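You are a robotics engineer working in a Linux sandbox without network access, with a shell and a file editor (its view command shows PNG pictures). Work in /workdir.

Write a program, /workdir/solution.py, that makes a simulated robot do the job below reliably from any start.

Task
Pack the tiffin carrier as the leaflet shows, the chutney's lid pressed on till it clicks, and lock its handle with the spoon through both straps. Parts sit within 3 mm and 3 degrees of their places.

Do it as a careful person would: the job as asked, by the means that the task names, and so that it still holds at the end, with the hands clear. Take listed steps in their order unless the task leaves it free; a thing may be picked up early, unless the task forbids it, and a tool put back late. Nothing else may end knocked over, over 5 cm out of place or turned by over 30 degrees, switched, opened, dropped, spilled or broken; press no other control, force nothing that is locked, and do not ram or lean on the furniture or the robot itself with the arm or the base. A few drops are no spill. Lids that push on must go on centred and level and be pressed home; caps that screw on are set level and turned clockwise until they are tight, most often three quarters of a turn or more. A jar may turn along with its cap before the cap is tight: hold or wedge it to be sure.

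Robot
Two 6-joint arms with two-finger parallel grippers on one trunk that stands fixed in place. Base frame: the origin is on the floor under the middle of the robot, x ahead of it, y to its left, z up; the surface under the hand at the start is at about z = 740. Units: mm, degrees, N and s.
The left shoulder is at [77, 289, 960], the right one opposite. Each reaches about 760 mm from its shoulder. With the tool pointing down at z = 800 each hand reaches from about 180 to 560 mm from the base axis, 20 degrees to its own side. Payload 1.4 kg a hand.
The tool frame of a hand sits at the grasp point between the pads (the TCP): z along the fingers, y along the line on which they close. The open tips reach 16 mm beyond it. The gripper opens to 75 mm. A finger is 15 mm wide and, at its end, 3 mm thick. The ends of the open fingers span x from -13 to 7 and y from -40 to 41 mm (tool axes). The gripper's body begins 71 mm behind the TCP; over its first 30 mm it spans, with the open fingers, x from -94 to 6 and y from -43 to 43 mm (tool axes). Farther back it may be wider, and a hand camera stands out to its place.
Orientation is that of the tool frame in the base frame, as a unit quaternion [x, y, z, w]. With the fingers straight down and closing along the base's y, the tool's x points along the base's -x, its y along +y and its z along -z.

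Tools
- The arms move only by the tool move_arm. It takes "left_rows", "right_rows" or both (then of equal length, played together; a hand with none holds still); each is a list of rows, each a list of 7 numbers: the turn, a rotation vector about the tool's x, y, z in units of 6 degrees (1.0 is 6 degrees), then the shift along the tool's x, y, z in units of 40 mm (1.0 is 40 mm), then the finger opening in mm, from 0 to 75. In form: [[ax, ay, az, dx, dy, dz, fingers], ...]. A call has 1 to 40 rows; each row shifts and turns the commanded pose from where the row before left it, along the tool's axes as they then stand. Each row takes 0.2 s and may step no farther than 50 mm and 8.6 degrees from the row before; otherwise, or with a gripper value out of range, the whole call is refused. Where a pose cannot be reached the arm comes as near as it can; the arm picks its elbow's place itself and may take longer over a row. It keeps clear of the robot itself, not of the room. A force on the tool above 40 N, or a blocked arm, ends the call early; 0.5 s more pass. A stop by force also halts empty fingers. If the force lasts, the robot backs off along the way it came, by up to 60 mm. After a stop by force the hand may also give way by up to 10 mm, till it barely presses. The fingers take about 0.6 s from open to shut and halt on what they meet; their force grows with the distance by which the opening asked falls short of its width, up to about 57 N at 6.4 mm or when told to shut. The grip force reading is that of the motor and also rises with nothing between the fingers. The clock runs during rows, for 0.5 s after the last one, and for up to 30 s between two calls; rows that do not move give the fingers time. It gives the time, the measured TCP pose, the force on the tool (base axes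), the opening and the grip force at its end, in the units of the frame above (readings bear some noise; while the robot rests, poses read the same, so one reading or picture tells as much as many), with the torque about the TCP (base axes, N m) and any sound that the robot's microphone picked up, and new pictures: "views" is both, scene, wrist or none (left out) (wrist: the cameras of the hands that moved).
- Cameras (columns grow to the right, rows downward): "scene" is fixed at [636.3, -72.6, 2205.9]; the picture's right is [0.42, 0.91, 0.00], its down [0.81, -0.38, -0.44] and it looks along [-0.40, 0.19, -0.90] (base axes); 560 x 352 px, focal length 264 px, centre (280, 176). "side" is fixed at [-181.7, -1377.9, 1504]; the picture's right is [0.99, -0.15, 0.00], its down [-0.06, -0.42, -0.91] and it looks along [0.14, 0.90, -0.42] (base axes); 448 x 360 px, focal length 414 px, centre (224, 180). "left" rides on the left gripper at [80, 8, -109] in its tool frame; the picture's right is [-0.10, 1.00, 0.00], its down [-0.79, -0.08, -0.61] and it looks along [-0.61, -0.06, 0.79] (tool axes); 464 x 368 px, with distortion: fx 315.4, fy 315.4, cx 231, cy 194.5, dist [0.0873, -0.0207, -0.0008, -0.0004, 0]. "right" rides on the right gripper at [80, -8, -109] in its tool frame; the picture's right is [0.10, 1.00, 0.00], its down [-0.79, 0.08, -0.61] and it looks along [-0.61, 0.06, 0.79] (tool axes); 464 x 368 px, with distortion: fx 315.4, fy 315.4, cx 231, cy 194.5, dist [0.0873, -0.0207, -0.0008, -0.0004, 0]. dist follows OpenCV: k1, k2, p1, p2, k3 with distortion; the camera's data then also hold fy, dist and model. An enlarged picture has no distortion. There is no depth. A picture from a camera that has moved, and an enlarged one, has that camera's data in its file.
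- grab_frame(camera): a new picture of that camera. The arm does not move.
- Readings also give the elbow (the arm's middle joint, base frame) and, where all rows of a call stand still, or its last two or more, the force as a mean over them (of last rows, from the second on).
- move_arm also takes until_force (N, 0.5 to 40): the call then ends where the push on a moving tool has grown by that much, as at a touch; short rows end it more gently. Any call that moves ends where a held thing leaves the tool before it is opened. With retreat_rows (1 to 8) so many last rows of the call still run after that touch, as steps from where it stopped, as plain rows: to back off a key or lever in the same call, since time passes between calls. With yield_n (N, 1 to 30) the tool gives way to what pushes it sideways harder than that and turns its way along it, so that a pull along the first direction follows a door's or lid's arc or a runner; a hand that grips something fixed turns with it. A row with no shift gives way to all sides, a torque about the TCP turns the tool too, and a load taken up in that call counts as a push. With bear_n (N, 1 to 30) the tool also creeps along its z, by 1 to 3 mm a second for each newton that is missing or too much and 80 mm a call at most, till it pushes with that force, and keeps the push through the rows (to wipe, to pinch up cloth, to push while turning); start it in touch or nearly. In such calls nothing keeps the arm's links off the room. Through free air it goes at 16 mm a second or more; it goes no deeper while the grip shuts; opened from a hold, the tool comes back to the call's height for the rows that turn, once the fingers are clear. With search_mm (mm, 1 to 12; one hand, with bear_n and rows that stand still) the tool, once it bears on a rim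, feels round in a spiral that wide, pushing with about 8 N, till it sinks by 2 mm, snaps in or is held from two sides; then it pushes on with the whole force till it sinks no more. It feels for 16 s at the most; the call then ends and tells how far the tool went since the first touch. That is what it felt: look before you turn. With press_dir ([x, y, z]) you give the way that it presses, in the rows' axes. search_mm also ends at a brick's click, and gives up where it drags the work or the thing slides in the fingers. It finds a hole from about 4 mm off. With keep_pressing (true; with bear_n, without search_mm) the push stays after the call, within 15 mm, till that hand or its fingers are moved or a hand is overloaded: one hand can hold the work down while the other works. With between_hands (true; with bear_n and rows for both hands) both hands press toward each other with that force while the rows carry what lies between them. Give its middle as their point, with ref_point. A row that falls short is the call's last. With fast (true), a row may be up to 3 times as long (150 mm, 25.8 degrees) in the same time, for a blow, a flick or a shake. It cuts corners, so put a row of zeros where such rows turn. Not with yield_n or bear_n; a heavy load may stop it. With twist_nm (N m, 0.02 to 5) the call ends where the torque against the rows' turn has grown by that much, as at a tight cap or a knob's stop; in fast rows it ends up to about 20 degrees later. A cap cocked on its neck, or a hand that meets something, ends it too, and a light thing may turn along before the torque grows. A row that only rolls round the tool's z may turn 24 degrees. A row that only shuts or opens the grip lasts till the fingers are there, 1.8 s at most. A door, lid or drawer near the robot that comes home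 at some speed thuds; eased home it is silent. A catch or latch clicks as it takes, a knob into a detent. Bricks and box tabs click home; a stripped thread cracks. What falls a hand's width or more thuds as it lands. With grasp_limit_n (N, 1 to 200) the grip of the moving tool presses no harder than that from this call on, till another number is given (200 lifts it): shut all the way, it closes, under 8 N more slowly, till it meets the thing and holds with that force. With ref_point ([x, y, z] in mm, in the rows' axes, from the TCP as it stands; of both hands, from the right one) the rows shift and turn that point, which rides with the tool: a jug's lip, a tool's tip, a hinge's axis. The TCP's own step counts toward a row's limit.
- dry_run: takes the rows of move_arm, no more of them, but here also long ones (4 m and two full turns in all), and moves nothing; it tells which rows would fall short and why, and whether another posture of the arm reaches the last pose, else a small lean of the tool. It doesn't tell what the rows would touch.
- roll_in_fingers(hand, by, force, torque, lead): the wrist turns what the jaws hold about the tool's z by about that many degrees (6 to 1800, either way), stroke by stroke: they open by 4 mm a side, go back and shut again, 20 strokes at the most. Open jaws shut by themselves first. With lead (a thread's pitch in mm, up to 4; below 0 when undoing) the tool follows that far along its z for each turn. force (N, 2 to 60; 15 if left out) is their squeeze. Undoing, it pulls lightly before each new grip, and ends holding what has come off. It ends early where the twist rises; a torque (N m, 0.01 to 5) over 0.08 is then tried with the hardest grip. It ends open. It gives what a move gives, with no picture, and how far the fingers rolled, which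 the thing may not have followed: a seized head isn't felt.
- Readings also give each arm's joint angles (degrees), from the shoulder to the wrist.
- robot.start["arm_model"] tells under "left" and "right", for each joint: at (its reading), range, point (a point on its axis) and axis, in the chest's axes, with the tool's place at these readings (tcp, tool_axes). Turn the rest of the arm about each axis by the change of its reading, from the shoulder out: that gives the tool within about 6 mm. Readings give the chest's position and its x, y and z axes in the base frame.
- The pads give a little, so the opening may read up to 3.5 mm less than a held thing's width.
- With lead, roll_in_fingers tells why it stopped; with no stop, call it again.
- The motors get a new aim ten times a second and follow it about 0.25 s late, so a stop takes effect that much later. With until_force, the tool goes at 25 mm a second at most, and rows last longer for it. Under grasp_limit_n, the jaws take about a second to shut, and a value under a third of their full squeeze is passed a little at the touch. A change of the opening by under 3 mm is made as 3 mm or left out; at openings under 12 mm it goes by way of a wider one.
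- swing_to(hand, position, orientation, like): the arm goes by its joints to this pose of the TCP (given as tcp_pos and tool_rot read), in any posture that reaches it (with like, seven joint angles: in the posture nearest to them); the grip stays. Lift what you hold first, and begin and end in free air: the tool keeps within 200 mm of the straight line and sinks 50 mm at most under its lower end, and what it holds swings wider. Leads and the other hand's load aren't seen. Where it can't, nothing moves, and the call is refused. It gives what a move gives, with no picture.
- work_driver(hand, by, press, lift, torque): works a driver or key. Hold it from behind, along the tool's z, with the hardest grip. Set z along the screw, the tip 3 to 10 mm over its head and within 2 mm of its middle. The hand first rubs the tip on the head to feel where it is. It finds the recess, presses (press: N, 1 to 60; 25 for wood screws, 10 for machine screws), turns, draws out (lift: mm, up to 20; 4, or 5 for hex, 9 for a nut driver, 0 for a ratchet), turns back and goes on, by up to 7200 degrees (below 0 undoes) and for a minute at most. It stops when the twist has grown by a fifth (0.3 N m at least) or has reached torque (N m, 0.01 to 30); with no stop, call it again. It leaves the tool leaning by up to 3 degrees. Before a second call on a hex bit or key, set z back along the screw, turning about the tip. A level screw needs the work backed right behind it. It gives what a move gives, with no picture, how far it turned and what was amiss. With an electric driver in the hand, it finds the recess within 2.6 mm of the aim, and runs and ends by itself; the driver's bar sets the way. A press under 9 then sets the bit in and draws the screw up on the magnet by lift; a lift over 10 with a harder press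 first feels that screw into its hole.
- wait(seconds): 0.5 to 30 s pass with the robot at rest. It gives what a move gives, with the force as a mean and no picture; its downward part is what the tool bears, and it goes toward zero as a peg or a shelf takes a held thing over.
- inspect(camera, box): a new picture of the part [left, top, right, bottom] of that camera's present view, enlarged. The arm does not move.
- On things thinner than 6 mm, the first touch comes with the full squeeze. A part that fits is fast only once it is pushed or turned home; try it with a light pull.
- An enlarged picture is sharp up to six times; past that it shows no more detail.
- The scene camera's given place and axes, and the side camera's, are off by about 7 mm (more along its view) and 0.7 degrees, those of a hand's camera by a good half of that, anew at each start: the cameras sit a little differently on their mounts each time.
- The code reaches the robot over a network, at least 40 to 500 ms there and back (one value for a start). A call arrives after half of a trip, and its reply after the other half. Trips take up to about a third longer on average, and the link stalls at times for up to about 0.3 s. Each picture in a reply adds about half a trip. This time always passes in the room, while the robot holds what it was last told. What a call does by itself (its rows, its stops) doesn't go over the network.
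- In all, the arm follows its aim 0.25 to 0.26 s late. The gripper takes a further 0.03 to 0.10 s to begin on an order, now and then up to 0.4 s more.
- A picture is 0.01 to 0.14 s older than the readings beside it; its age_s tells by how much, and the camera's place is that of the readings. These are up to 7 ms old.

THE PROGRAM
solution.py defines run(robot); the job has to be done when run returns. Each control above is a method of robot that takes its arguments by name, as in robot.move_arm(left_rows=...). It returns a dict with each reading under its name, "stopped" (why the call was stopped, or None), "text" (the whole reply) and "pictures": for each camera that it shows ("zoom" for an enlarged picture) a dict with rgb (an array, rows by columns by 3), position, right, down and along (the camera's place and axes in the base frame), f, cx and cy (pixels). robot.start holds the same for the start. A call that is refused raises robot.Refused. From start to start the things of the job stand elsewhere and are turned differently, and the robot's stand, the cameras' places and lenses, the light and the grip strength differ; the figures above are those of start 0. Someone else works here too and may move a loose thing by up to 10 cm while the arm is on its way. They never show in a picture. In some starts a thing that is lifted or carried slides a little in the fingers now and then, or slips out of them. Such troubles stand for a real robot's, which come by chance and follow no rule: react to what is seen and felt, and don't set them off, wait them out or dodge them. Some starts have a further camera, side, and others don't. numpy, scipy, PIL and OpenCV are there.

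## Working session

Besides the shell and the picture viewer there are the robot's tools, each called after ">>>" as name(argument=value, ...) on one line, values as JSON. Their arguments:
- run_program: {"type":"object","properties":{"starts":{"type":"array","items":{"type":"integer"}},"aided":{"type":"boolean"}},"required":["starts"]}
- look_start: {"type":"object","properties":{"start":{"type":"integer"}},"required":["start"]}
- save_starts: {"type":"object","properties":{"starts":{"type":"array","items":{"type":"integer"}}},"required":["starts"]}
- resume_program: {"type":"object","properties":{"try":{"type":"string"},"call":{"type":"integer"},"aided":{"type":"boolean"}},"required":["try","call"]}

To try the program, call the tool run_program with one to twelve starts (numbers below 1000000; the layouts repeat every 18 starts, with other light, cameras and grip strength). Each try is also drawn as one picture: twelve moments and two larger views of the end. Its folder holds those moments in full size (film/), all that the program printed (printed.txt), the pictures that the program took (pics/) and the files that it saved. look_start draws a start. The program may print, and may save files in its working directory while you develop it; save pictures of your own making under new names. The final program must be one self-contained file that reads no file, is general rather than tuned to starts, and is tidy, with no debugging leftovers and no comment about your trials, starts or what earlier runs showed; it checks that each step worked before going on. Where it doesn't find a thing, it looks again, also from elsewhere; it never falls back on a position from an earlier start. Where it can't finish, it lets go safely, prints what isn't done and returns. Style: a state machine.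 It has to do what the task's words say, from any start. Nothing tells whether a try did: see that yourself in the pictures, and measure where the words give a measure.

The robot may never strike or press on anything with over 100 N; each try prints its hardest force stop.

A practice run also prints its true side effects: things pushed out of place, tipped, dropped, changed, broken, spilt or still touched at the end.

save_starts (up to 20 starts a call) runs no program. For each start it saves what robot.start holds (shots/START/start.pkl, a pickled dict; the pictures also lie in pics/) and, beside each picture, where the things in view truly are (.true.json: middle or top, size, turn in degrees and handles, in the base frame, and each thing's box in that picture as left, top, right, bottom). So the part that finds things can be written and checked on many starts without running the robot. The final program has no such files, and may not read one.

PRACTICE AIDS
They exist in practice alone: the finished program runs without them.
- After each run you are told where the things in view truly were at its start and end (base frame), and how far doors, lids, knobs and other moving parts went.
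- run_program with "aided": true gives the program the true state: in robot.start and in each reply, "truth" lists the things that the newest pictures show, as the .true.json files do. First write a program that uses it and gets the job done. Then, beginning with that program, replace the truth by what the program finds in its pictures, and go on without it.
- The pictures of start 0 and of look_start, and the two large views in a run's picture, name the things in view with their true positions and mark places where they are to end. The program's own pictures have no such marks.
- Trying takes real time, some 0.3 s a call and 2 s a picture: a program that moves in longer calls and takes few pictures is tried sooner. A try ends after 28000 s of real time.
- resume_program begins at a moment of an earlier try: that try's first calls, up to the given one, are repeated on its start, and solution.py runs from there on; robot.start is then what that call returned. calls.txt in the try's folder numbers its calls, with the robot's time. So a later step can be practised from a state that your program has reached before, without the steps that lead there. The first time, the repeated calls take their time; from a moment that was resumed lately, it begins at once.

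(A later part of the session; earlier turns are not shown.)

>>> run_program(starts=[149,153,161,162,163,164,165,166,167,168,169,170], aided=true)

```text
start 149: the program ran to its end; ended at 2465 s after 1043 calls; force stops 0; side effects: none; picture: runs/067_start149/film.png
truly, at the start (base frame, mm): carrier frame middle [441.0, -73.0, 824.0], turned -77.0 degrees; tiffin tin middle [278.0, 93.0, 763.0], turned 92.0 degrees; tiffin tin middle [300.0, 290.0, 763.0], turned 92.0 degrees; tiffin tin middle [633.0, 309.0, 763.0], turned -92.0 degrees; shallow tiffin lid middle [454.0, 159.0, 748.0], turned 82.0 degrees; fried paddu dumpling middle [305.0, -185.0, 757.0], turned 57.0 degrees; fried paddu dumpling middle [303.0, -422.0, 757.0], turned 45.0 degrees; fried paddu dumpling middle [373.0, -446.0, 753.0], turned 80.0 degrees; fried paddu dumpling middle [579.0, -5.0, 753.0], turned 32.0 degrees; small idli middle [373.0, -300.0, 754.0], turned 63.0 degrees; small idli middle [508.0, -356.0, 753.0], turned -83.0 degrees; small idli middle [374.0, -224.0, 754.0], turned 160.0 degrees; boondi laddu middle [668.0, -337.0, 755.0], turned -45.0 degrees; boondi laddu middle [569.0, -401.0, 755.0], turned 21.0 degrees; chutney cup middle [293.0, -17.0, 754.0], turned 103.0 degrees; carrier handle middle [577.0, 136.0, 763.0], turned -107.0 degrees
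truly, at the end (base frame, mm): carrier frame middle [441.0, -73.0, 824.0], turned -77.0 degrees; tiffin tin middle [442.0, -74.0, 767.0], turned 45.0 degrees; tiffin tin middle [442.0, -74.0, 809.0], turned -43.0 degrees; tiffin tin middle [441.0, -74.0, 851.0], turned -156.0 degrees; shallow tiffin lid middle [440.0, -73.0, 878.0], turned 81.0 degrees; fried paddu dumpling middle [414.0, -57.0, 761.0], turned 51.0 degrees; fried paddu dumpling middle [426.0, -101.0, 761.0], turned 78.0 degrees; fried paddu dumpling middle [459.0, -47.0, 761.0], turned 134.0 degrees; fried paddu dumpling middle [468.0, -90.0, 761.0], turned 34.0 degrees; small idli middle [422.0, -53.0, 800.0], turned -67.0 degrees; small idli middle [471.0, -67.0, 800.0], turned -59.0 degrees; small idli middle [434.0, -102.0, 800.0], turned -48.0 degrees; boondi laddu middle [424.0, -103.0, 847.0], turned -30.0 degrees; boondi laddu middle [412.0, -56.0, 847.0], turned -114.0 degrees; chutney cup middle [459.0, -69.0, 846.0], turned 56.0 degrees; carrier handle middle [442.0, -74.0, 910.0], turned -76.0 degrees

start 153: the program ran to its end; ended at 2845 s after 960 calls; force stops 0; side effects: none; picture: runs/067_start153/film.png
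truly, at the start (base frame, mm): carrier frame middle [498.0, -6.0, 824.0], turned 88.0 degrees; tiffin tin middle [286.0, 159.0, 763.0], turned 90.0 degrees; tiffin tin middle [271.0, 311.0, 763.0], turned 88.0 degrees; tiffin tin middle [443.0, 345.0, 763.0], turned 65.0 degrees; shallow tiffin lid middle [454.0, 155.0, 748.0], turned 83.0 degrees; fried paddu dumpling middle [475.0, -271.0, 757.0], turned 145.0 degrees; fried paddu dumpling middle [360.0, -336.0, 757.0], turned -145.0 degrees; fried paddu dumpling middle [282.0, -378.0, 755.0], turned 160.0 degrees; fried paddu dumpling middle [337.0, -115.0, 757.0], turned -172.0 degrees; small idli middle [351.0, -239.0, 754.0], turned 60.0 degrees; small idli middle [653.0, -350.0, 750.0], turned 77.0 degrees; small idli middle [365.0, -24.0, 750.0], turned 62.0 degrees; boondi laddu middle [632.0, -282.0, 755.0], turned 87.0 degrees; boondi laddu middle [427.0, -366.0, 759.0], turned 78.0 degrees; chutney cup middle [274.0, 55.0, 754.0], turned -175.0 degrees; carrier handle middle [563.0, 220.0, 763.0], turned -90.0 degrees
truly, at the end (base frame, mm): carrier frame middle [497.0, -5.0, 824.0], turned 88.0 degrees; tiffin tin middle [496.0, -5.0, 767.0], turned 30.0 degrees; tiffin tin middle [271.0, 311.0, 763.0], turned 88.0 degrees; tiffin tin middle [495.0, -6.0, 809.0], turned -9.0 degrees; shallow tiffin lid middle [454.0, 155.0, 748.0], turned 83.0 degrees; fried paddu dumpling middle [518.0, 16.0, 761.0], turned -150.0 degrees; fried paddu dumpling middle [520.0, -29.0, 761.0], turned 172.0 degrees; fried paddu dumpling middle [476.0, 17.0, 761.0], turned 89.0 degrees; fried paddu dumpling middle [475.0, -29.0, 761.0], turned 168.0 degrees; small idli middle [471.0, -30.0, 800.0], turned 29.0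 degrees; small idli middle [525.0, -6.0, 800.0], turned 74.0 degrees; small idli middle [481.0, 22.0, 800.0], turned -139.0 degrees; boondi laddu middle [632.0, -282.0, 755.0], turned 87.0 degrees; boondi laddu middle [427.0, -366.0, 759.0], turned 78.0 degrees; chutney cup middle [274.0, 55.0, 754.0], turned -175.0 degrees; carrier handle middle [563.0, 220.0, 763.0], turned -90.0 degrees

start 161: the program ran to its end; ended at 2599 s after 1040 calls; force stops 0; side effects: none; picture: runs/067_start161/film.png
truly, at the start (base frame, mm): carrier frame middle [422.0, 87.0, 824.0], turned -94.0 degrees; tiffin tin middle [266.0, 261.0, 763.0], turned 91.0 degrees; tiffin tin middle [291.0, 405.0, 763.0], turned 91.0 degrees; tiffin tin middle [449.0, 458.0, 763.0], turned 94.0 degrees; shallow tiffin lid middle [461.0, 271.0, 748.0], turned 83.0 degrees; fried paddu dumpling middle [287.0, -29.0, 757.0], turned -131.0 degrees; fried paddu dumpling middle [276.0, -133.0, 757.0], turned -50.0 degrees; fried paddu dumpling middle [273.0, -212.0, 757.0], turned -13.0 degrees; fried paddu dumpling middle [414.0, -281.0, 754.0], turned 71.0 degrees; small idli middle [361.0, -92.0, 754.0], turned 110.0 degrees; small idli middle [488.0, -266.0, 753.0], turned -63.0 degrees; small idli middle [458.0, -36.0, 754.0], turned -90.0 degrees; boondi laddu middle [436.0, -138.0, 759.0], turned 172.0 degrees; boondi laddu middle [642.0, -189.0, 755.0], turned 147.0 degrees; chutney cup middle [559.0, 86.0, 754.0], turned -67.0 degrees; carrier handle middle [581.0, 433.0, 763.0], turned -102.0 degrees
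truly, at the end (base frame, mm): carrier frame middle [422.0, 87.0, 824.0], turned -94.0 degrees; tiffin tin middle [423.0, 88.0, 851.0], turned -36.0 degrees; tiffin tin middle [423.0, 87.0, 767.0], turned -102.0 degrees; tiffin tin middle [423.0, 87.0, 809.0], turned 50.0 degrees; shallow tiffin lid middle [422.0, 88.0, 878.0], turned -16.0 degrees; fried paddu dumpling middle [402.0, 111.0, 761.0], turned -55.0 degrees; fried paddu dumpling middle [398.0, 65.0, 761.0], turned -64.0 degrees; fried paddu dumpling middle [444.0, 62.0, 761.0], turned 13.0 degrees; fried paddu dumpling middle [448.0, 109.0, 761.0], turned 82.0 degrees; small idli middle [407.0, 62.0, 800.0], turned -59.0 degrees; small idli middle [452.0, 85.0, 800.0], turned -68.0 degrees; small idli middle [410.0, 114.0, 800.0], turned -149.0 degrees; boondi laddu middle [397.0, 65.0, 847.0], turned 93.0 degrees; boondi laddu middle [399.0, 113.0, 847.0], turned -106.0 degrees; chutney cup middle [441.0, 86.0, 846.0], turned 0.0 degrees; carrier handle middle [422.0, 87.0, 910.0], turned 86.0 degrees

start 162: the program did not end by itself; ended at 222 s after 104 calls; force stops 0; side effects: none; picture: runs/067_start162/film.png
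truly, at the start (base frame, mm): carrier frame middle [400.0, 45.0, 824.0], turned -77.0 degrees; tiffin tin middle [242.0, 222.0, 763.0], turned 77.0 degrees; tiffin tin middle [258.0, 403.0, 763.0], turned 105.0 degrees; tiffin tin middle [424.0, 420.0, 763.0], turned 96.0 degrees; shallow tiffin lid middle [396.0, 254.0, 748.0], turned 90.0 degrees; fried paddu dumpling middle [223.0, -103.0, 757.0], turned -90.0 degrees; fried paddu dumpling middle [301.0, -208.0, 757.0], turned -8.0 degrees; fried paddu dumpling middle [393.0, -349.0, 753.0], turned -135.0 degrees; fried paddu dumpling middle [550.0, -273.0, 753.0], turned 15.0 degrees; small idli middle [297.0, -79.0, 754.0], turned 14.0 degrees; small idli middle [391.0, -93.0, 754.0], turned -115.0 degrees; boondi laddu middle [376.0, -195.0, 759.0], turned 169.0 degrees; boondi laddu middle [503.0, -190.0, 755.0], turned 53.0 degrees; chutney cup middle [225.0, 79.0, 754.0], turned 62.0 degrees; carrier handle middle [558.0, 207.0, 763.0], turned 84.0 degrees; long locking spoon middle [572.0, -79.0, 756.0], turned -90.0 degrees
truly, at the end (base frame, mm): carrier frame middle [400.0, 45.0, 824.0], turned -77.0 degrees; tiffin tin middle [242.0, 222.0, 763.0], turned 77.0 degrees; tiffin tin middle [258.0, 403.0, 763.0], turned 105.0 degrees; tiffin tin middle [424.0, 420.0, 763.0], turned 96.0 degrees; shallow tiffin lid middle [396.0, 254.0, 748.0], turned 90.0 degrees; fried paddu dumpling middle [301.0, -208.0, 757.0], turned -8.0 degrees; fried paddu dumpling middle [393.0, -349.0, 753.0], turned -135.0 degrees; fried paddu dumpling middle [550.0, -273.0, 753.0], turned 15.0 degrees; small idli middle [297.0, -79.0, 754.0], turned 14.0 degrees; small idli middle [391.0, -93.0, 754.0], turned -115.0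 degrees; boondi laddu middle [376.0, -195.0, 759.0], turned 169.0 degrees; boondi laddu middle [503.0, -190.0, 755.0], turned 53.0 degrees; chutney cup middle [225.0, 79.0, 754.0], turned 62.0 degrees; carrier handle middle [558.0, 207.0, 763.0], turned 84.0 degrees; long locking spoon middle [572.0, -79.0, 756.0], turned -90.0 degrees; green chutney lid middle [264.0, 1.0, 745.0], turned 99.0 degrees

start 163: the program ran to its end; ended at 2669 s after 1053 calls; force stops 0; side effects: none; picture: runs/067_start163/film.png
truly, at the start (base frame, mm): carrier frame middle [403.0, 57.0, 824.0], turned -94.0 degrees; tiffin tin middle [276.0, 221.0, 763.0], turned 93.0 degrees; tiffin tin middle [285.0, 391.0, 763.0], turned 83.0 degrees; tiffin tin middle [464.0, 420.0, 763.0], turned -94.0 degrees; shallow tiffin lid middle [511.0, 246.0, 748.0], turned 90.0 degrees; fried paddu dumpling middle [330.0, -106.0, 757.0], turned -128.0 degrees; fried paddu dumpling middle [401.0, -85.0, 757.0], turned -98.0 degrees; fried paddu dumpling middle [279.0, -180.0, 757.0], turned 64.0 degrees; fried paddu dumpling middle [436.0, -346.0, 753.0], turned 21.0 degrees; small idli middle [623.0, -321.0, 750.0], turned 172.0 degrees; small idli middle [359.0, -193.0, 754.0], turned 93.0 degrees; small idli middle [566.0, 130.0, 750.0], turned -108.0 degrees; boondi laddu middle [429.0, -176.0, 759.0], turned 173.0 degrees; boondi laddu middle [304.0, -257.0, 759.0], turned -161.0 degrees; chutney cup middle [236.0, 73.0, 754.0], turned 94.0 degrees; carrier handle middle [644.0, 377.0, 763.0], turned -108.0 degrees
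truly, at the end (base frame, mm): carrier frame middle [403.0, 57.0, 824.0], turned -94.0 degrees; tiffin tin middle [403.0, 57.0, 809.0], turned -70.0 degrees; tiffin tin middle [403.0, 57.0, 767.0], turned -100.0 degrees; tiffin tin middle [402.0, 57.0, 851.0], turned -109.0 degrees; shallow tiffin lid middle [402.0, 56.0, 878.0], turned 60.0 degrees; fried paddu dumpling middle [424.0, 33.0, 761.0], turned -142.0 degrees; fried paddu dumpling middle [383.0, 82.0, 761.0], turned 28.0 degrees; fried paddu dumpling middle [429.0, 76.0, 761.0], turned 93.0 degrees; small idli middle [432.0, 54.0, 800.0], turned 171.0 degrees; small idli middle [389.0, 84.0, 800.0], turned 125.0 degrees; small idli middle [386.0, 33.0, 800.0], turned -177.0 degrees; boondi laddu middle [381.0, 82.0, 847.0], turned -30.0 degrees; boondi laddu middle [376.0, 35.0, 847.0], turned 146.0 degrees; carrier handle middle [403.0, 58.0, 910.0], turned -94.0 degrees; long locking spoon middle [401.0, 42.0, 890.0], turned -94.0 degrees; noodle sieve middle [493.0, 615.0, 746.0], turned 90.0 degrees

start 164: the program ran to its end; ended at 2402 s after 1066 calls; force stops 0; side effects: none; picture: runs/067_start164/film.png
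truly, at the start (base frame, mm): carrier frame middle [418.0, -36.0, 824.0], turned -81.0 degrees; tiffin tin middle [267.0, 91.0, 763.0], turned 89.0 degrees; tiffin tin middle [321.0, 259.0, 763.0], turned 89.0 degrees; tiffin tin middle [479.0, 343.0, 763.0], turned 102.0 degrees; shallow tiffin lid middle [467.0, 123.0, 748.0], turned 90.0 degrees; fried paddu dumpling middle [272.0, -202.0, 757.0], turned -85.0 degrees; fried paddu dumpling middle [334.0, -188.0, 757.0], turned 9.0 degrees; fried paddu dumpling middle [318.0, -378.0, 757.0], turned -56.0 degrees; fried paddu dumpling middle [554.0, -146.0, 753.0], turned 88.0 degrees; small idli middle [648.0, -335.0, 750.0], turned -122.0 degrees; small idli middle [340.0, -290.0, 754.0], turned -105.0 degrees; small idli middle [467.0, -180.0, 754.0], turned 172.0 degrees; boondi laddu middle [432.0, -282.0, 759.0], turned 174.0 degrees; boondi laddu middle [421.0, -410.0, 759.0], turned 68.0 degrees; chutney cup middle [299.0, -95.0, 754.0], turned 76.0 degrees; carrier handle middle [575.0, 168.0, 763.0], turned -93.0 degrees
truly, at the end (base frame, mm): carrier frame middle [418.0, -36.0, 824.0], turned -81.0 degrees; tiffin tin middle [417.0, -37.0, 851.0], turned -41.0 degrees; tiffin tin middle [418.0, -37.0, 767.0], turned -48.0 degrees; tiffin tin middle [417.0, -36.0, 809.0], turned 41.0 degrees; shallow tiffin lid middle [418.0, -36.0, 879.0], turned 92.0 degrees; fried paddu dumpling middle [436.0, -11.0, 761.0], turned -22.0 degrees; fried paddu dumpling middle [392.0, -17.0, 761.0], turned 22.0 degrees; fried paddu dumpling middle [444.0, -55.0, 761.0], turned 11.0 degrees; small idli middle [447.0, -32.0, 800.0], turned -103.0 degrees; small idli middle [400.0, -13.0, 800.0], turned -51.0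 degrees; small idli middle [407.0, -63.0, 800.0], turned -65.0 degrees; boondi laddu middle [391.0, -17.0, 847.0], turned 42.0 degrees; boondi laddu middle [397.0, -65.0, 847.0], turned 63.0 degrees; chutney cup middle [435.0, -33.0, 846.0], turned 145.0 degrees; carrier handle middle [419.0, -36.0, 911.0], turned -81.0 degrees; long locking spoon middle [420.0, -51.0, 891.0], turned -81.0 degrees

start 165: the program ran to its end; ended at 3439 s after 1549 calls; force stops 0; side effects: none; picture: runs/067_start165/film.png
truly, at the start (base frame, mm): carrier frame middle [479.0, -61.0, 824.0], turned -101.0 degrees; tiffin tin middle [347.0, 101.0, 763.0], turned 86.0 degrees; tiffin tin middle [327.0, 259.0, 763.0], turned 80.0 degrees; tiffin tin middle [497.0, 311.0, 763.0], turned 102.0 degrees; shallow tiffin lid middle [502.0, 133.0, 748.0], turned 83.0 degrees; fried paddu dumpling middle [377.0, -216.0, 757.0], turned -18.0 degrees; fried paddu dumpling middle [376.0, -307.0, 757.0], turned -94.0 degrees; fried paddu dumpling middle [314.0, -379.0, 757.0], turned -13.0 degrees; fried paddu dumpling middle [394.0, -446.0, 753.0], turned 131.0 degrees; small idli middle [361.0, -111.0, 750.0], turned 1.0 degrees; small idli middle [394.0, -382.0, 754.0], turned 98.0 degrees; small idli middle [515.0, -196.0, 754.0], turned 161.0 degrees; boondi laddu middle [593.0, -414.0, 755.0], turned -156.0 degrees; boondi laddu middle [516.0, -405.0, 759.0], turned 54.0 degrees; chutney cup middle [321.0, -33.0, 754.0], turned -24.0 degrees; carrier handle middle [662.0, 200.0, 763.0], turned -86.0 degrees
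truly, at the end (base frame, mm): carrier frame middle [480.0, -59.0, 824.0], turned -104.0 degrees; tiffin tin middle [479.0, -59.0, 767.0], turned 71.0 degrees; tiffin tin middle [480.0, -60.0, 809.0], turned -39.0 degrees; tiffin tin middle [480.0, -60.0, 851.0], turned 48.0 degrees; shallow tiffin lid middle [480.0, -60.0, 878.0], turned 81.0 degrees; fried paddu dumpling middle [454.0, -78.0, 761.0], turned -26.0 degrees; fried paddu dumpling middle [497.0, -86.0, 761.0], turned -10.0 degrees; fried paddu dumpling middle [463.0, -32.0, 761.0], turned 28.0 degrees; fried paddu dumpling middle [508.0, -41.0, 761.0], turned -164.0 degrees; small idli middle [508.0, -67.0, 800.0], turned -91.0 degrees; small idli middle [461.0, -80.0, 800.0], turned 91.0 degrees; small idli middle [474.0, -30.0, 800.0], turned 157.0 degrees; boondi laddu middle [463.0, -30.0, 847.0], turned -43.0 degrees; boondi laddu middle [452.0, -77.0, 847.0], turned 14.0 degrees; chutney cup middle [499.0, -64.0, 846.0], turned -77.0 degrees; carrier handle middle [480.0, -59.0, 910.0], turned -105.0 degrees

start 166: the program ran to its end; ended at 2778 s after 1333 calls; force stops 0; side effects: none; picture: runs/067_start166/film.png
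truly, at the start (base frame, mm): carrier frame middle [466.0, 66.0, 824.0], turned -92.0 degrees; tiffin tin middle [352.0, 227.0, 763.0], turned 95.0 degrees; tiffin tin middle [341.0, 396.0, 763.0], turned 100.0 degrees; tiffin tin middle [509.0, 407.0, 763.0], turned 79.0 degrees; shallow tiffin lid middle [522.0, 228.0, 748.0], turned 96.0 degrees; fried paddu dumpling middle [340.0, -53.0, 755.0], turned -58.0 degrees; fried paddu dumpling middle [508.0, -263.0, 757.0], turned 59.0 degrees; fried paddu dumpling middle [328.0, -300.0, 757.0], turned -14.0 degrees; fried paddu dumpling middle [412.0, -64.0, 757.0], turned 44.0 degrees; small idli middle [423.0, -252.0, 754.0], turned 85.0 degrees; small idli middle [401.0, -320.0, 754.0], turned -83.0 degrees; small idli middle [487.0, -110.0, 754.0], turned 138.0 degrees; boondi laddu middle [489.0, -190.0, 759.0], turned 175.0 degrees; boondi laddu middle [598.0, -299.0, 755.0], turned 101.0 degrees; chutney cup middle [637.0, 7.0, 754.0], turned 81.0 degrees; carrier handle middle [646.0, 256.0, 763.0], turned 83.0 degrees
truly, at the end (base frame, mm): carrier frame middle [466.0, 66.0, 824.0], turned -92.0 degrees; tiffin tin middle [466.0, 65.0, 809.0], turned -22.0 degrees; tiffin tin middle [466.0, 66.0, 767.0], turned -54.0 degrees; tiffin tin middle [465.0, 65.0, 851.0], turned 70.0 degrees; shallow tiffin lid middle [464.0, 64.0, 878.0], turned 103.0 degrees; fried paddu dumpling middle [442.0, 44.0, 761.0], turned 133.0 degrees; fried paddu dumpling middle [489.0, 87.0, 761.0], turned 120.0 degrees; fried paddu dumpling middle [487.0, 41.0, 761.0], turned 158.0 degrees; fried paddu dumpling middle [445.0, 89.0, 761.0], turned 121.0 degrees; small idli middle [453.0, 90.0, 800.0], turned 99.0 degrees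; small idli middle [451.0, 41.0, 800.0], turned 110.0 degrees; small idli middle [496.0, 65.0, 800.0], turned 176.0 degrees; boondi laddu middle [440.0, 44.0, 847.0], turned 104.0 degrees; boondi laddu middle [443.0, 90.0, 847.0], turned -132.0 degrees; chutney cup middle [483.0, 65.0, 846.0], turned 48.0 degrees; carrier handle middle [467.0, 65.0, 910.0], turned 87.0 degrees

start 167: the program ran to its end; ended at 2471 s after 1060 calls; force stops 0; side effects: none; picture: runs/067_start167/film.png
truly, at the start (base frame, mm): carrier frame middle [441.0, -73.0, 824.0], turned -77.0 degrees; tiffin tin middle [278.0, 93.0, 763.0], turned 92.0 degrees; tiffin tin middle [300.0, 290.0, 763.0], turned 92.0 degrees; tiffin tin middle [633.0, 309.0, 763.0], turned -92.0 degrees; shallow tiffin lid middle [454.0, 159.0, 748.0], turned 82.0 degrees; fried paddu dumpling middle [305.0, -185.0, 757.0], turned 57.0 degrees; fried paddu dumpling middle [303.0, -422.0, 757.0], turned 45.0 degrees; fried paddu dumpling middle [373.0, -446.0, 753.0], turned 80.0 degrees; fried paddu dumpling middle [579.0, -5.0, 753.0], turned 32.0 degrees; small idli middle [373.0, -300.0, 754.0], turned 63.0 degrees; small idli middle [508.0, -357.0, 753.0], turned -83.0 degrees; small idli middle [374.0, -224.0, 754.0], turned 160.0 degrees; boondi laddu middle [668.0, -337.0, 755.0], turned -45.0 degrees; boondi laddu middle [569.0, -402.0, 755.0], turned 21.0 degrees; chutney cup middle [293.0, -17.0, 754.0], turned 103.0 degrees; carrier handle middle [577.0, 136.0, 763.0], turned -107.0 degrees
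truly, at the end (base frame, mm): carrier frame middle [441.0, -73.0, 824.0], turned -77.0 degrees; tiffin tin middle [441.0, -73.0, 767.0], turned 41.0 degrees; tiffin tin middle [441.0, -73.0, 809.0], turned -43.0 degrees; tiffin tin middle [440.0, -73.0, 851.0], turned -157.0 degrees; shallow tiffin lid middle [439.0, -74.0, 879.0], turned 82.0 degrees; fried paddu dumpling middle [414.0, -56.0, 761.0], turned 52.0 degrees; fried paddu dumpling middle [426.0, -101.0, 761.0], turned 78.0 degrees; fried paddu dumpling middle [457.0, -46.0, 761.0], turned 135.0 degrees; fried paddu dumpling middle [469.0, -90.0, 761.0], turned 35.0 degrees; small idli middle [421.0, -53.0, 800.0], turned -67.0 degrees; small idli middle [470.0, -68.0, 800.0], turned -58.0 degrees; small idli middle [434.0, -100.0, 800.0], turned -47.0 degrees; boondi laddu middle [424.0, -102.0, 847.0], turned -30.0 degrees; boondi laddu middle [413.0, -56.0, 847.0], turned 101.0 degrees; chutney cup middle [459.0, -68.0, 846.0], turned 57.0 degrees; carrier handle middle [442.0, -74.0, 911.0], turned -77.0 degrees

start 168: the program ran to its end; ended at 2917 s after 1300 calls; force stops 0; side effects: none; picture: runs/067_start168/film.png
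truly, at the start (base frame, mm): carrier frame middle [457.0, 52.0, 824.0], turned 109.0 degrees; tiffin tin middle [252.0, 209.0, 763.0], turned 102.0 degrees; tiffin tin middle [303.0, 388.0, 763.0], turned 78.0 degrees; tiffin tin middle [466.0, 432.0, 763.0], turned 100.0 degrees; shallow tiffin lid middle [406.0, 214.0, 748.0], turned 89.0 degrees; fried paddu dumpling middle [221.0, -131.0, 757.0], turned -81.0 degrees; fried paddu dumpling middle [251.0, -347.0, 755.0], turned 117.0 degrees; fried paddu dumpling middle [372.0, -116.0, 757.0], turned 73.0 degrees; fried paddu dumpling middle [289.0, -93.0, 757.0], turned -44.0 degrees; small idli middle [307.0, -204.0, 754.0], turned 67.0 degrees; small idli middle [313.0, -284.0, 754.0], turned 104.0 degrees; small idli middle [557.0, -282.0, 750.0], turned 3.0 degrees; boondi laddu middle [387.0, -198.0, 759.0], turned 178.0 degrees; boondi laddu middle [232.0, -265.0, 759.0], turned 147.0 degrees; chutney cup middle [217.0, 88.0, 754.0], turned 63.0 degrees; carrier handle middle [521.0, 232.0, 763.0], turned -80.0 degrees
truly, at the end (base frame, mm): carrier frame middle [457.0, 53.0, 824.0], turned 109.0 degrees; tiffin tin middle [457.0, 52.0, 809.0], turned 150.0 degrees; tiffin tin middle [457.0, 53.0, 767.0], turned -92.0 degrees; tiffin tin middle [457.0, 53.0, 851.0], turned 81.0 degrees; shallow tiffin lid middle [456.0, 52.0, 878.0], turned 102.0 degrees; fried paddu dumpling middle [472.0, 80.0, 761.0], turned 92.0 degrees; fried paddu dumpling middle [444.0, 25.0, 761.0], turned 73.0 degrees; fried paddu dumpling middle [430.0, 67.0, 761.0], turned -74.0 degrees; small idli middle [436.0, 70.0, 800.0], turned 161.0 degrees; small idli middle [452.0, 23.0, 800.0], turned -68.0 degrees; small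 idli middle [485.0, 63.0, 800.0], turned 21.0 degrees; boondi laddu middle [426.0, 67.0, 847.0], turned -63.0 degrees; boondi laddu middle [443.0, 23.0, 847.0], turned -58.0 degrees; carrier handle middle [456.0, 54.0, 910.0], turned -71.0 degrees; long locking spoon middle [463.0, 39.0, 890.0], turned -70.0 degrees; green chutney lid middle [474.0, 61.0, 857.0], turned 175.0 degrees

start 169: the program ran to its end; ended at 2987 s after 1139 calls; force stops 0; side effects: none; picture: runs/067_start169/film.png
truly, at the start (base frame, mm): carrier frame middle [485.0, 157.0, 824.0], turned -169.0 degrees; tiffin tin middle [235.0, 307.0, 763.0], turned 105.0 degrees; tiffin tin middle [262.0, 477.0, 763.0], turned -1.0 degrees; tiffin tin middle [436.0, 560.0, 763.0], turned 2.0 degrees; shallow tiffin lid middle [401.0, 345.0, 748.0], turned 89.0 degrees; fried paddu dumpling middle [230.0, 0.0, 757.0], turned -88.0 degrees; fried paddu dumpling middle [313.0, 43.0, 757.0], turned -19.0 degrees; fried paddu dumpling middle [235.0, -97.0, 757.0], turned 109.0 degrees; fried paddu dumpling middle [329.0, -88.0, 757.0], turned -63.0 degrees; small idli middle [405.0, -163.0, 754.0], turned 141.0 degrees; small idli middle [493.0, -205.0, 750.0], turned 167.0 degrees; small idli middle [411.0, 10.0, 754.0], turned 172.0 degrees; boondi laddu middle [386.0, -87.0, 759.0], turned 171.0 degrees; boondi laddu middle [594.0, -182.0, 755.0], turned -121.0 degrees; chutney cup middle [238.0, 192.0, 754.0], turned 90.0 degrees; carrier handle middle [562.0, 389.0, 763.0], turned 96.0 degrees
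truly, at the end (base frame, mm): carrier frame middle [486.0, 157.0, 824.0], turned -168.0 degrees; tiffin tin middle [487.0, 157.0, 809.0], turned -146.0 degrees; tiffin tin middle [486.0, 156.0, 767.0], turned 21.0 degrees; tiffin tin middle [487.0, 157.0, 851.0], turned -101.0 degrees; shallow tiffin lid middle [486.0, 157.0, 879.0], turned 106.0 degrees; fried paddu dumpling middle [459.0, 174.0, 761.0], turned -127.0 degrees; fried paddu dumpling middle [504.0, 182.0, 761.0], turned -22.0 degrees; small idli middle [492.0, 128.0, 800.0], turned 113.0 degrees; small idli middle [508.0, 177.0, 800.0], turned -132.0 degrees; small idli middle [458.0, 166.0, 800.0], turned -57.0 degrees; boondi laddu middle [459.0, 176.0, 847.0], turned 82.0 degrees; boondi laddu middle [505.0, 185.0, 847.0], turned 86.0 degrees; carrier handle middle [486.0, 157.0, 911.0], turned 12.0 degrees; long locking spoon middle [470.0, 154.0, 890.0], turned -167.0 degrees; green chutney lid middle [489.0, 139.0, 857.0], turned 9.0 degrees

start 170: the program ran to its end; ended at 2519 s after 1190 calls; force stops 0; side effects: none; picture: runs/067_start170/film.png
truly, at the start (base frame, mm): carrier frame middle [452.0, 80.0, 824.0], turned -93.0 degrees; tiffin tin middle [279.0, 251.0, 763.0], turned 104.0 degrees; tiffin tin middle [299.0, 444.0, 763.0], turned 68.0 degrees; tiffin tin middle [516.0, 524.0, 763.0], turned -7.0 degrees; shallow tiffin lid middle [484.0, 283.0, 748.0], turned 101.0 degrees; fried paddu dumpling middle [314.0, -15.0, 757.0], turned 147.0 degrees; fried paddu dumpling middle [305.0, -156.0, 757.0], turned 90.0 degrees; fried paddu dumpling middle [548.0, -241.0, 753.0], turned 8.0 degrees; fried paddu dumpling middle [614.0, 139.0,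 753.0], turned 90.0 degrees; small idli middle [380.0, -143.0, 754.0], turned 63.0 degrees; small idli middle [465.0, -213.0, 754.0], turned -2.0 degrees; small idli middle [460.0, -32.0, 754.0], turned 109.0 degrees; boondi laddu middle [460.0, -143.0, 759.0], turned 174.0 degrees; boondi laddu middle [642.0, -224.0, 755.0], turned 76.0 degrees; chutney cup middle [305.0, 135.0, 754.0], turned -178.0 degrees; carrier handle middle [688.0, 378.0, 763.0], turned 0.0 degrees
truly, at the end (base frame, mm): carrier frame middle [452.0, 80.0, 824.0], turned -93.0 degrees; tiffin tin middle [451.0, 79.0, 809.0], turned -44.0 degrees; tiffin tin middle [452.0, 79.0, 767.0], turned -84.0 degrees; tiffin tin middle [452.0, 79.0, 851.0], turned -20.0 degrees; shallow tiffin lid middle [453.0, 79.0, 879.0], turned 101.0 degrees; fried paddu dumpling middle [475.0, 102.0, 761.0], turned 69.0 degrees; fried paddu dumpling middle [474.0, 56.0, 761.0], turned 27.0 degrees; small idli middle [435.0, 56.0, 800.0], turned 35.0 degrees; small idli middle [439.0, 107.0, 800.0], turned -1.0 degrees; small idli middle [482.0, 79.0, 800.0], turned 36.0 degrees; boondi laddu middle [427.0, 56.0, 847.0], turned 106.0 degrees; boondi laddu middle [430.0, 105.0, 847.0], turned 179.0 degrees; carrier handle middle [453.0, 80.0, 911.0], turned -93.0 degrees; long locking spoon middle [452.0, 66.0, 890.0], turned -92.0 degrees
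```

```bash
cd /workdir; cat runs/067_start162/printed.txt | tail -20 | cut -c1-200; tail -4 runs/067_start162/trace.txt | cut -c1-160; ls -la --time-style=full-iso runs/067_start162 | tail -12 | cut -c24-; tail -3 runs/067_start162/calls.txt; echo; grep '!!\|==' runs/067_start153/trace.txt | grep -v 'OFF\|move_arm' | cut -c1-110 | tail -32
```

```text
0 -- survey 0 120
ent    2125 1970-01-01 00:00:00.000000000 +0000 calls.txt
ent    4096 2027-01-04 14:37:21.417253088 +0000 film
ent 1549799 1970-01-01 00:00:00.000000000 +0000 film.png
ent 5129789 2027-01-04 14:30:23.135455590 +0000 log000.pkl
ent 5129789 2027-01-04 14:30:58.771474649 +0000 log001.pkl
ent 5129807 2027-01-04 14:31:24.311283387 +0000 log002.pkl
ent 5129790 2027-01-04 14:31:54.081239282 +0000 log003.pkl
ent    4096 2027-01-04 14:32:10.930653211 +0000 pics
ent       0 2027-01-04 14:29:32.236312765 +0000 printed.txt
ent  135040 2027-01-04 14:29:31.942432574 +0000 solution.py
ent 2116645 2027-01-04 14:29:32.591467819 +0000 state0000_survey.pkl
ent      18 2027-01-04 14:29:32.591467819 +0000 trace.txt
102 218.1 s move_arm
103 218.2 s grab_frame
104 222.0 s move_arm

218 == PLACED [0.2 0.3 0.4] t0.0 [1]
219 == MOVE 1 paddu r -60,0,10 -23,0,10 m-5.3 
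222 !! Setback: the paddu is not where it was
232 == MOVE 1 paddu r 50,0,10 -23,0,10 m-5.3 
284 == NUDGE 1 paddu r -13,5,10 -13,5,10 m-8.0 
311 == PLACED [0.6 0.1 -0.9] t0.0 
312 == MOVE 4 paddu r 80,10,0 55,10,0 m-0.2 RELAY
346 == MOVE 4 paddu l -5,25,-10 -33,25,-10 m-4.7 
392 == PLACED [0.3 0 -0.6] t0.0 [3]
393 == MOVE 3 paddu r -30,25,10 32,25,10 m-5.1 
435 == PLACED [0 -1.2 0.] t0.0 
436 == MOVE 5 tin l -30,25,0 -73,25,0 m-0.3 
478 !! Setback: the tin is held up
523 == PLACED [1.3 0.8 -0.3] t0.6 
526 == MOVE 7 idli r 80,10,0 73,10,0 m-7.4 
566 == MOVE 6 idli r 130,5,4 -77,5,4 m-15.9 
594 !! Setback: the idli is held up
628 !! Setback: the idli is not where it was
642 == NUDGE 7 idli r 20,11,-5 20,11,-5 m-16.3 
656 !! Setback: the right arm was stopped: stopped in row 3 (right hand): the held thing left the tool; the co
679 !! Setback: the idli is not where it was
747 == NUDGE 6 idli r 113,45,0 113,45,0 m-15.5 
781 == NUDGE 6 idli r 113,45,0 113,45,0 m-26.5 
809 == PLACED [-0.6 -0.1 -0.1] t0.0 
811 == MOVE 8 idli r 0,35,0 -2,35,0 m-2.8 
856 == PLACED [0.5 -0.1 -1.] t0.0 [7]
857 !! Setback: the idli is not where it was
871 !! Setback: the idli is not where it was
886 !! Setback: the idli is not where it was
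952 !! Setback: the idli is not where it was
960 !! Setback: the idli is not where it was
960 !! Not done: idli not packed, tin not packed, chutney cup not packed, laddu not packed, laddu not packed, 
```

```bash
cd /workdir; ls -la --time-style=full-iso runs/067_start162 | head -5 | cut -c24-; for d in runs/067_start*; do echo $d $(stat -c %y $d/log003.pkl | cut -c12-19) $(stat -c %y $d/state*orient.pkl 2>/dev/null| cut -c12-19) $(grep -m1 orient $d/trace.txt); done; ls runs/067_start162/pics | wc -l; ls -la --time-style=full-iso runs/067_start162/pics | tail -3; cat dev/e9.py | head -50 | cut -c1-170; cat dev/util.py | cut -c1-170
```

```text
ent    4096 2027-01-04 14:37:22.117253118 +0000 .
ent   12288 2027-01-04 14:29:33.437233350 +0000 ..
ent    2125 1970-01-01 00:00:00.000000000 +0000 calls.txt
ent    4096 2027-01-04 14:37:21.417253088 +0000 film
runs/067_start149 14:32:02 14:37:38 104 -- orient 67 455
runs/067_start153 14:31:47 14:37:32 103 -- orient 61 438
runs/067_start161 14:31:31 14:35:43 105 -- orient 52 438
runs/067_start162 14:31:54
runs/067_start163 14:31:45 14:37:22 103 -- orient 57 452
runs/067_start164 14:31:28 14:35:20 104 -- orient 51 446
runs/067_start165 14:31:30 14:35:23 108 -- orient 52 466
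runs/067_start166 14:31:24 14:35:17 101 -- orient 53 450
runs/067_start167 14:31:50 14:37:29 106 -- orient 59 449
runs/067_start168 14:31:31 14:35:24 103 -- orient 53 443
runs/067_start169 14:31:50 14:37:33 103 -- orient 58 454
runs/067_start170 14:31:26 14:35:14 101 -- orient 51 434
108
-rw-r--r-- 1 agent agent 277471 1970-01-01 00:00:00.000000000 +0000 126_right.png
-rw-r--r-- 1 agent agent    279 1970-01-01 00:00:00.000000000 +0000 128_right.json
-rw-r--r-- 1 agent agent 269726 1970-01-01 00:00:00.000000000 +0000 128_right.png
def run(robot):
    import json,glob,time
    cfg=json.load(open('/workdir/dev/cfg.json'))
    for c in cfg.get('among',[]):
        p,_=load_state(sorted(glob.glob('/workdir/runs/%s*/state%04d*'%tuple(c[:2])),key=os.path.getmtime)[0],robot)
        if all(np.abs(np.subtract(a.reply[a.side+'_tcp_pos'],robot.start[a.side+'_tcp_pos'])).max()<3 for a in p.arms) and abs(p.arms[0].reply['time']-robot.start['time']
    if 'resume' in cfg:
        p,name=load_state(sorted(glob.glob('/workdir/runs/%s*/state%04d*'%tuple(cfg['resume'])),key=os.path.getmtime)[0],robot);state=getattr(p,cfg.get('state',name));CAL
        p.__dict__.setdefault('misses',{n:0 for n in p.packed});p.planner.__dict__.setdefault('failed',[]);p.room.__dict__.setdefault('left_edge',0)
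        for a in p.arms:
            a.__dict__.setdefault('grip',None)
            if a.doubt.ndim==3: a.lag,a.load,a.doubt=FRICTION_LAG.copy(),0.,np.diag(np.r_[AIM_DOUBT,np.full(6,.06),0]**2)
        exec(cfg.get('exec',''))
    else:
        p=Packer(robot);state=p.survey
        if cfg.get('scene'):
            s=next(s for s in(0,3,4,7,8,11,13,17) if pickle.load(open(f'/workdir/shots/{s}/start.pkl','rb'))['left_tcp_pos']==robot.start['left_tcp_pos'])
            load_scene(p.arms,p.room,s);p.room.park();state=p.orient
    while state:
        n=state.__name__;QUIET[0]=n=='survey'
        p.survey_views=p.survey_views if not p.room.frame else []
        dump_state((p,n),'state%04d_%s.pkl'%(CALL0[0]+len(CALLS),n),robot)
        if n=='choose' and len(p.packed)>=cfg.get('upto',99) or sum(p.setbacks.values())>cfg.get('setbacks',99): break
        if n in('fetch','nudge','topple'): m=p.move;note('== '+('MOVE' if n=='fetch' else n.upper()),p.number,m.thing.shape.name,m.arm.side[0],hpr(m.to_thing[-1]),hpr(m.t
        else: note('--',n,round(time.process_time()),__import__('resource').getrusage(0).ru_maxrss//1000)
        t=p.unchecked;state=p.step(state)
        if n=='check' and state==p.choose: note('== PLACED' if p.number in p.packed else '!! OFF',transform(inverse(p.place(p.number)),t.pose[:3,3]),'t%.1f'%tilt_of(t.pos
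def hpr(T):
    h,r,p=Rotation.from_matrix(T[:3,:3]@FINGERS_DOWN).as_euler('ZXY',degrees=True);return '%d,%d,%d'%(round(h),round(-p),round(r))
import pickle, os
PARK=np.array([-25,-10,90,60,90,0.])
LOG=[];KEPT=[]
def calibrated(robot,s):
    arms=[Arm(robot,h) for h in('left','right')]
    for a,c in zip(arms,pickle.load(open(f'/workdir/dev/cal{s}.pkl','rb'))): a.offsets,a.base_error,a.flex,a.mount=c
    return arms
NV=[0,0]
def keep(v,tag,**kw):
    LOG.append(dict({k:x for k,x in v.__dict__.items() if k not in('arm','screening')},side=v.arm.side,tag=tag,**kw));KEPT.append(v);NV[0]+=1
    if len(LOG)>=16: save(10)
    return v
def save(n=99):
    for e,v in zip(LOG,KEPT): e['scr']=[(t.shape.opening,t.pose) for t in v.screening[2:]];e['pose']=v.pose;e['hand']=v.hand
    pickle.dump(LOG[:n],open('log%03d.pkl'%NV[1],'wb'));NV[1]+=1;del LOG[:n],KEPT[:n]
def zoom(a,p,r,tag,**kw):
    cam=a.pose@a.mount;l=transform(inverse(cam),np.array(p,float));f=l[:2]/l[2];r2=f@f
    u=315.4*f*(1+.0873*r2-.0207*r2*r2)+[231,194.5];h=max(31,315.4*r/l[2])*np.array([1.26,1])
    return keep(a.look(np.r_[np.maximum(u-h,0),np.minimum(u+h,[464,368])]),tag,**kw)
def viewq(a,target,eye,zmin=950,n=30000,seed=0):
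    rng=np.random.default_rng(seed);target=np.array(target,float)
    E=eye+rng.normal(size=(n,3))*rng.uniform(0,80,(n,1));d=unit(target-E)
    l=unit(np.c_[rng.uniform(-.4,.4,n),rng.uniform(-.42,-.25,n),np.ones(n)])
    def basis(z,x): x=unit(x-z*(x*z).sum(-1,keepdims=True));return np.stack([x,np.cross(z,x),z],-1)
    T=pose(basis(d,rng.normal(size=(n,3)))@basis(l,EX).swapaxes(1,2),E)@inverse(a.mount)
    q=a.chain.backward(T);ok=(a.chain.margin(q)>8)&(transform(T,[[0,0,16],[-94,0,-71],[100,0,-109],[-44,0,-200]])[:,:,2].min(1)>zmin)
    i=np.argmin(np.where(ok,length(E-eye)+.2*np.nan_to_num(np.abs(q-a.q).max(1)),1e9));return a.joints_for(T[i])
def safe_swing(a,q,zmin=940):
    for via in ([],[np.r_[(q[0]+a.q[0])/2,-10,80,50,90,(q[5]+a.q[5])/2]]):
        z=a.chain.forward(joint_path([a.q,*via,q],4))[:,2,3]
        if z.min()>=min(zmin,z[0],z[-1])-1: break
    a.swing(*via,q);a.robot.wait(seconds=.5)
def load_scene(arms,room,s):
    d=pickle.load(open(f'/workdir/dev/scene{s}.pkl','rb'));SH={x.name:x for x in COLOURS}
    for a,c in zip(arms,d['arms']): a.__dict__.update(c)
    room.things=[Thing(SH[n],p) for n,p in d['things']];room.bare=(np.vstack([d['bare'][0]]+[t.pose[:3,3] for t in room.things if t.shape.soft]),np.r_[d['bare'][1],[32 fo
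    room.fixtures[1:]=[Thing(Shape('leaflet',boxes=d['leaf'][0]),d['leaf'][1]),Thing(NEIGHBOURS,shift(0,max(t.skin[:,1].max() for t in room.things),TABLE_Z))]
def _named():
    g=globals();return {n:o for n,o in g.items() if isinstance(o,(Shape,Thing)) or isinstance(o,type) and o.__module__==Shape.__module__}
def dump_state(obj,f,robot):
    ids={id(o):n for n,o in _named().items()};ids[id(robot)]='robot'
    class Pk(pickle.Pickler):
        def persistent_id(s,o): return ids.get(id(o))
    with open(f,'wb') as h: Pk(h).dump(obj)
def load_state(f,robot=None):
    d=dict(_named(),robot=robot)
    class M:
        def __new__(c,*a): return Move(*a) if len(a)==8 else Move(*a[:2],None,*a[2:])
    d['Move']=M;d['FoodGrip']=d['SpongyGrip']=SoftGrip
    class U(pickle.Unpickler):
        def persistent_load(s,n): return d[n]
    r=U(open(f,'rb')).load();a,b=r[0].arms;a.twin,b.twin=b,a;[x.__dict__.setdefault('trail',[]) for x in (a,b)]
    return r
```

```bash
cd /workdir; free -m; nproc; cat /sys/fs/cgroup/memory.events 2>/dev/null; cat /sys/fs/cgroup/memory.max 2>/dev/null; df -h /workdir | tail -1; grep -n "while " solution.py
```

```text
               total        used        free      shared  buff/cache   available
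Mem:            3984         439        3388          13         451        3545
Swap:              0           0           0
2
/dev/vda        252G   61G   21G  76% /
1431:        while chosen:
1455:    hand's axes. The openings are those on the way in, while holding and on the way out. slack is how far
1782:    while arm.way_back:
1961:        while state:
2485:    while state:
```

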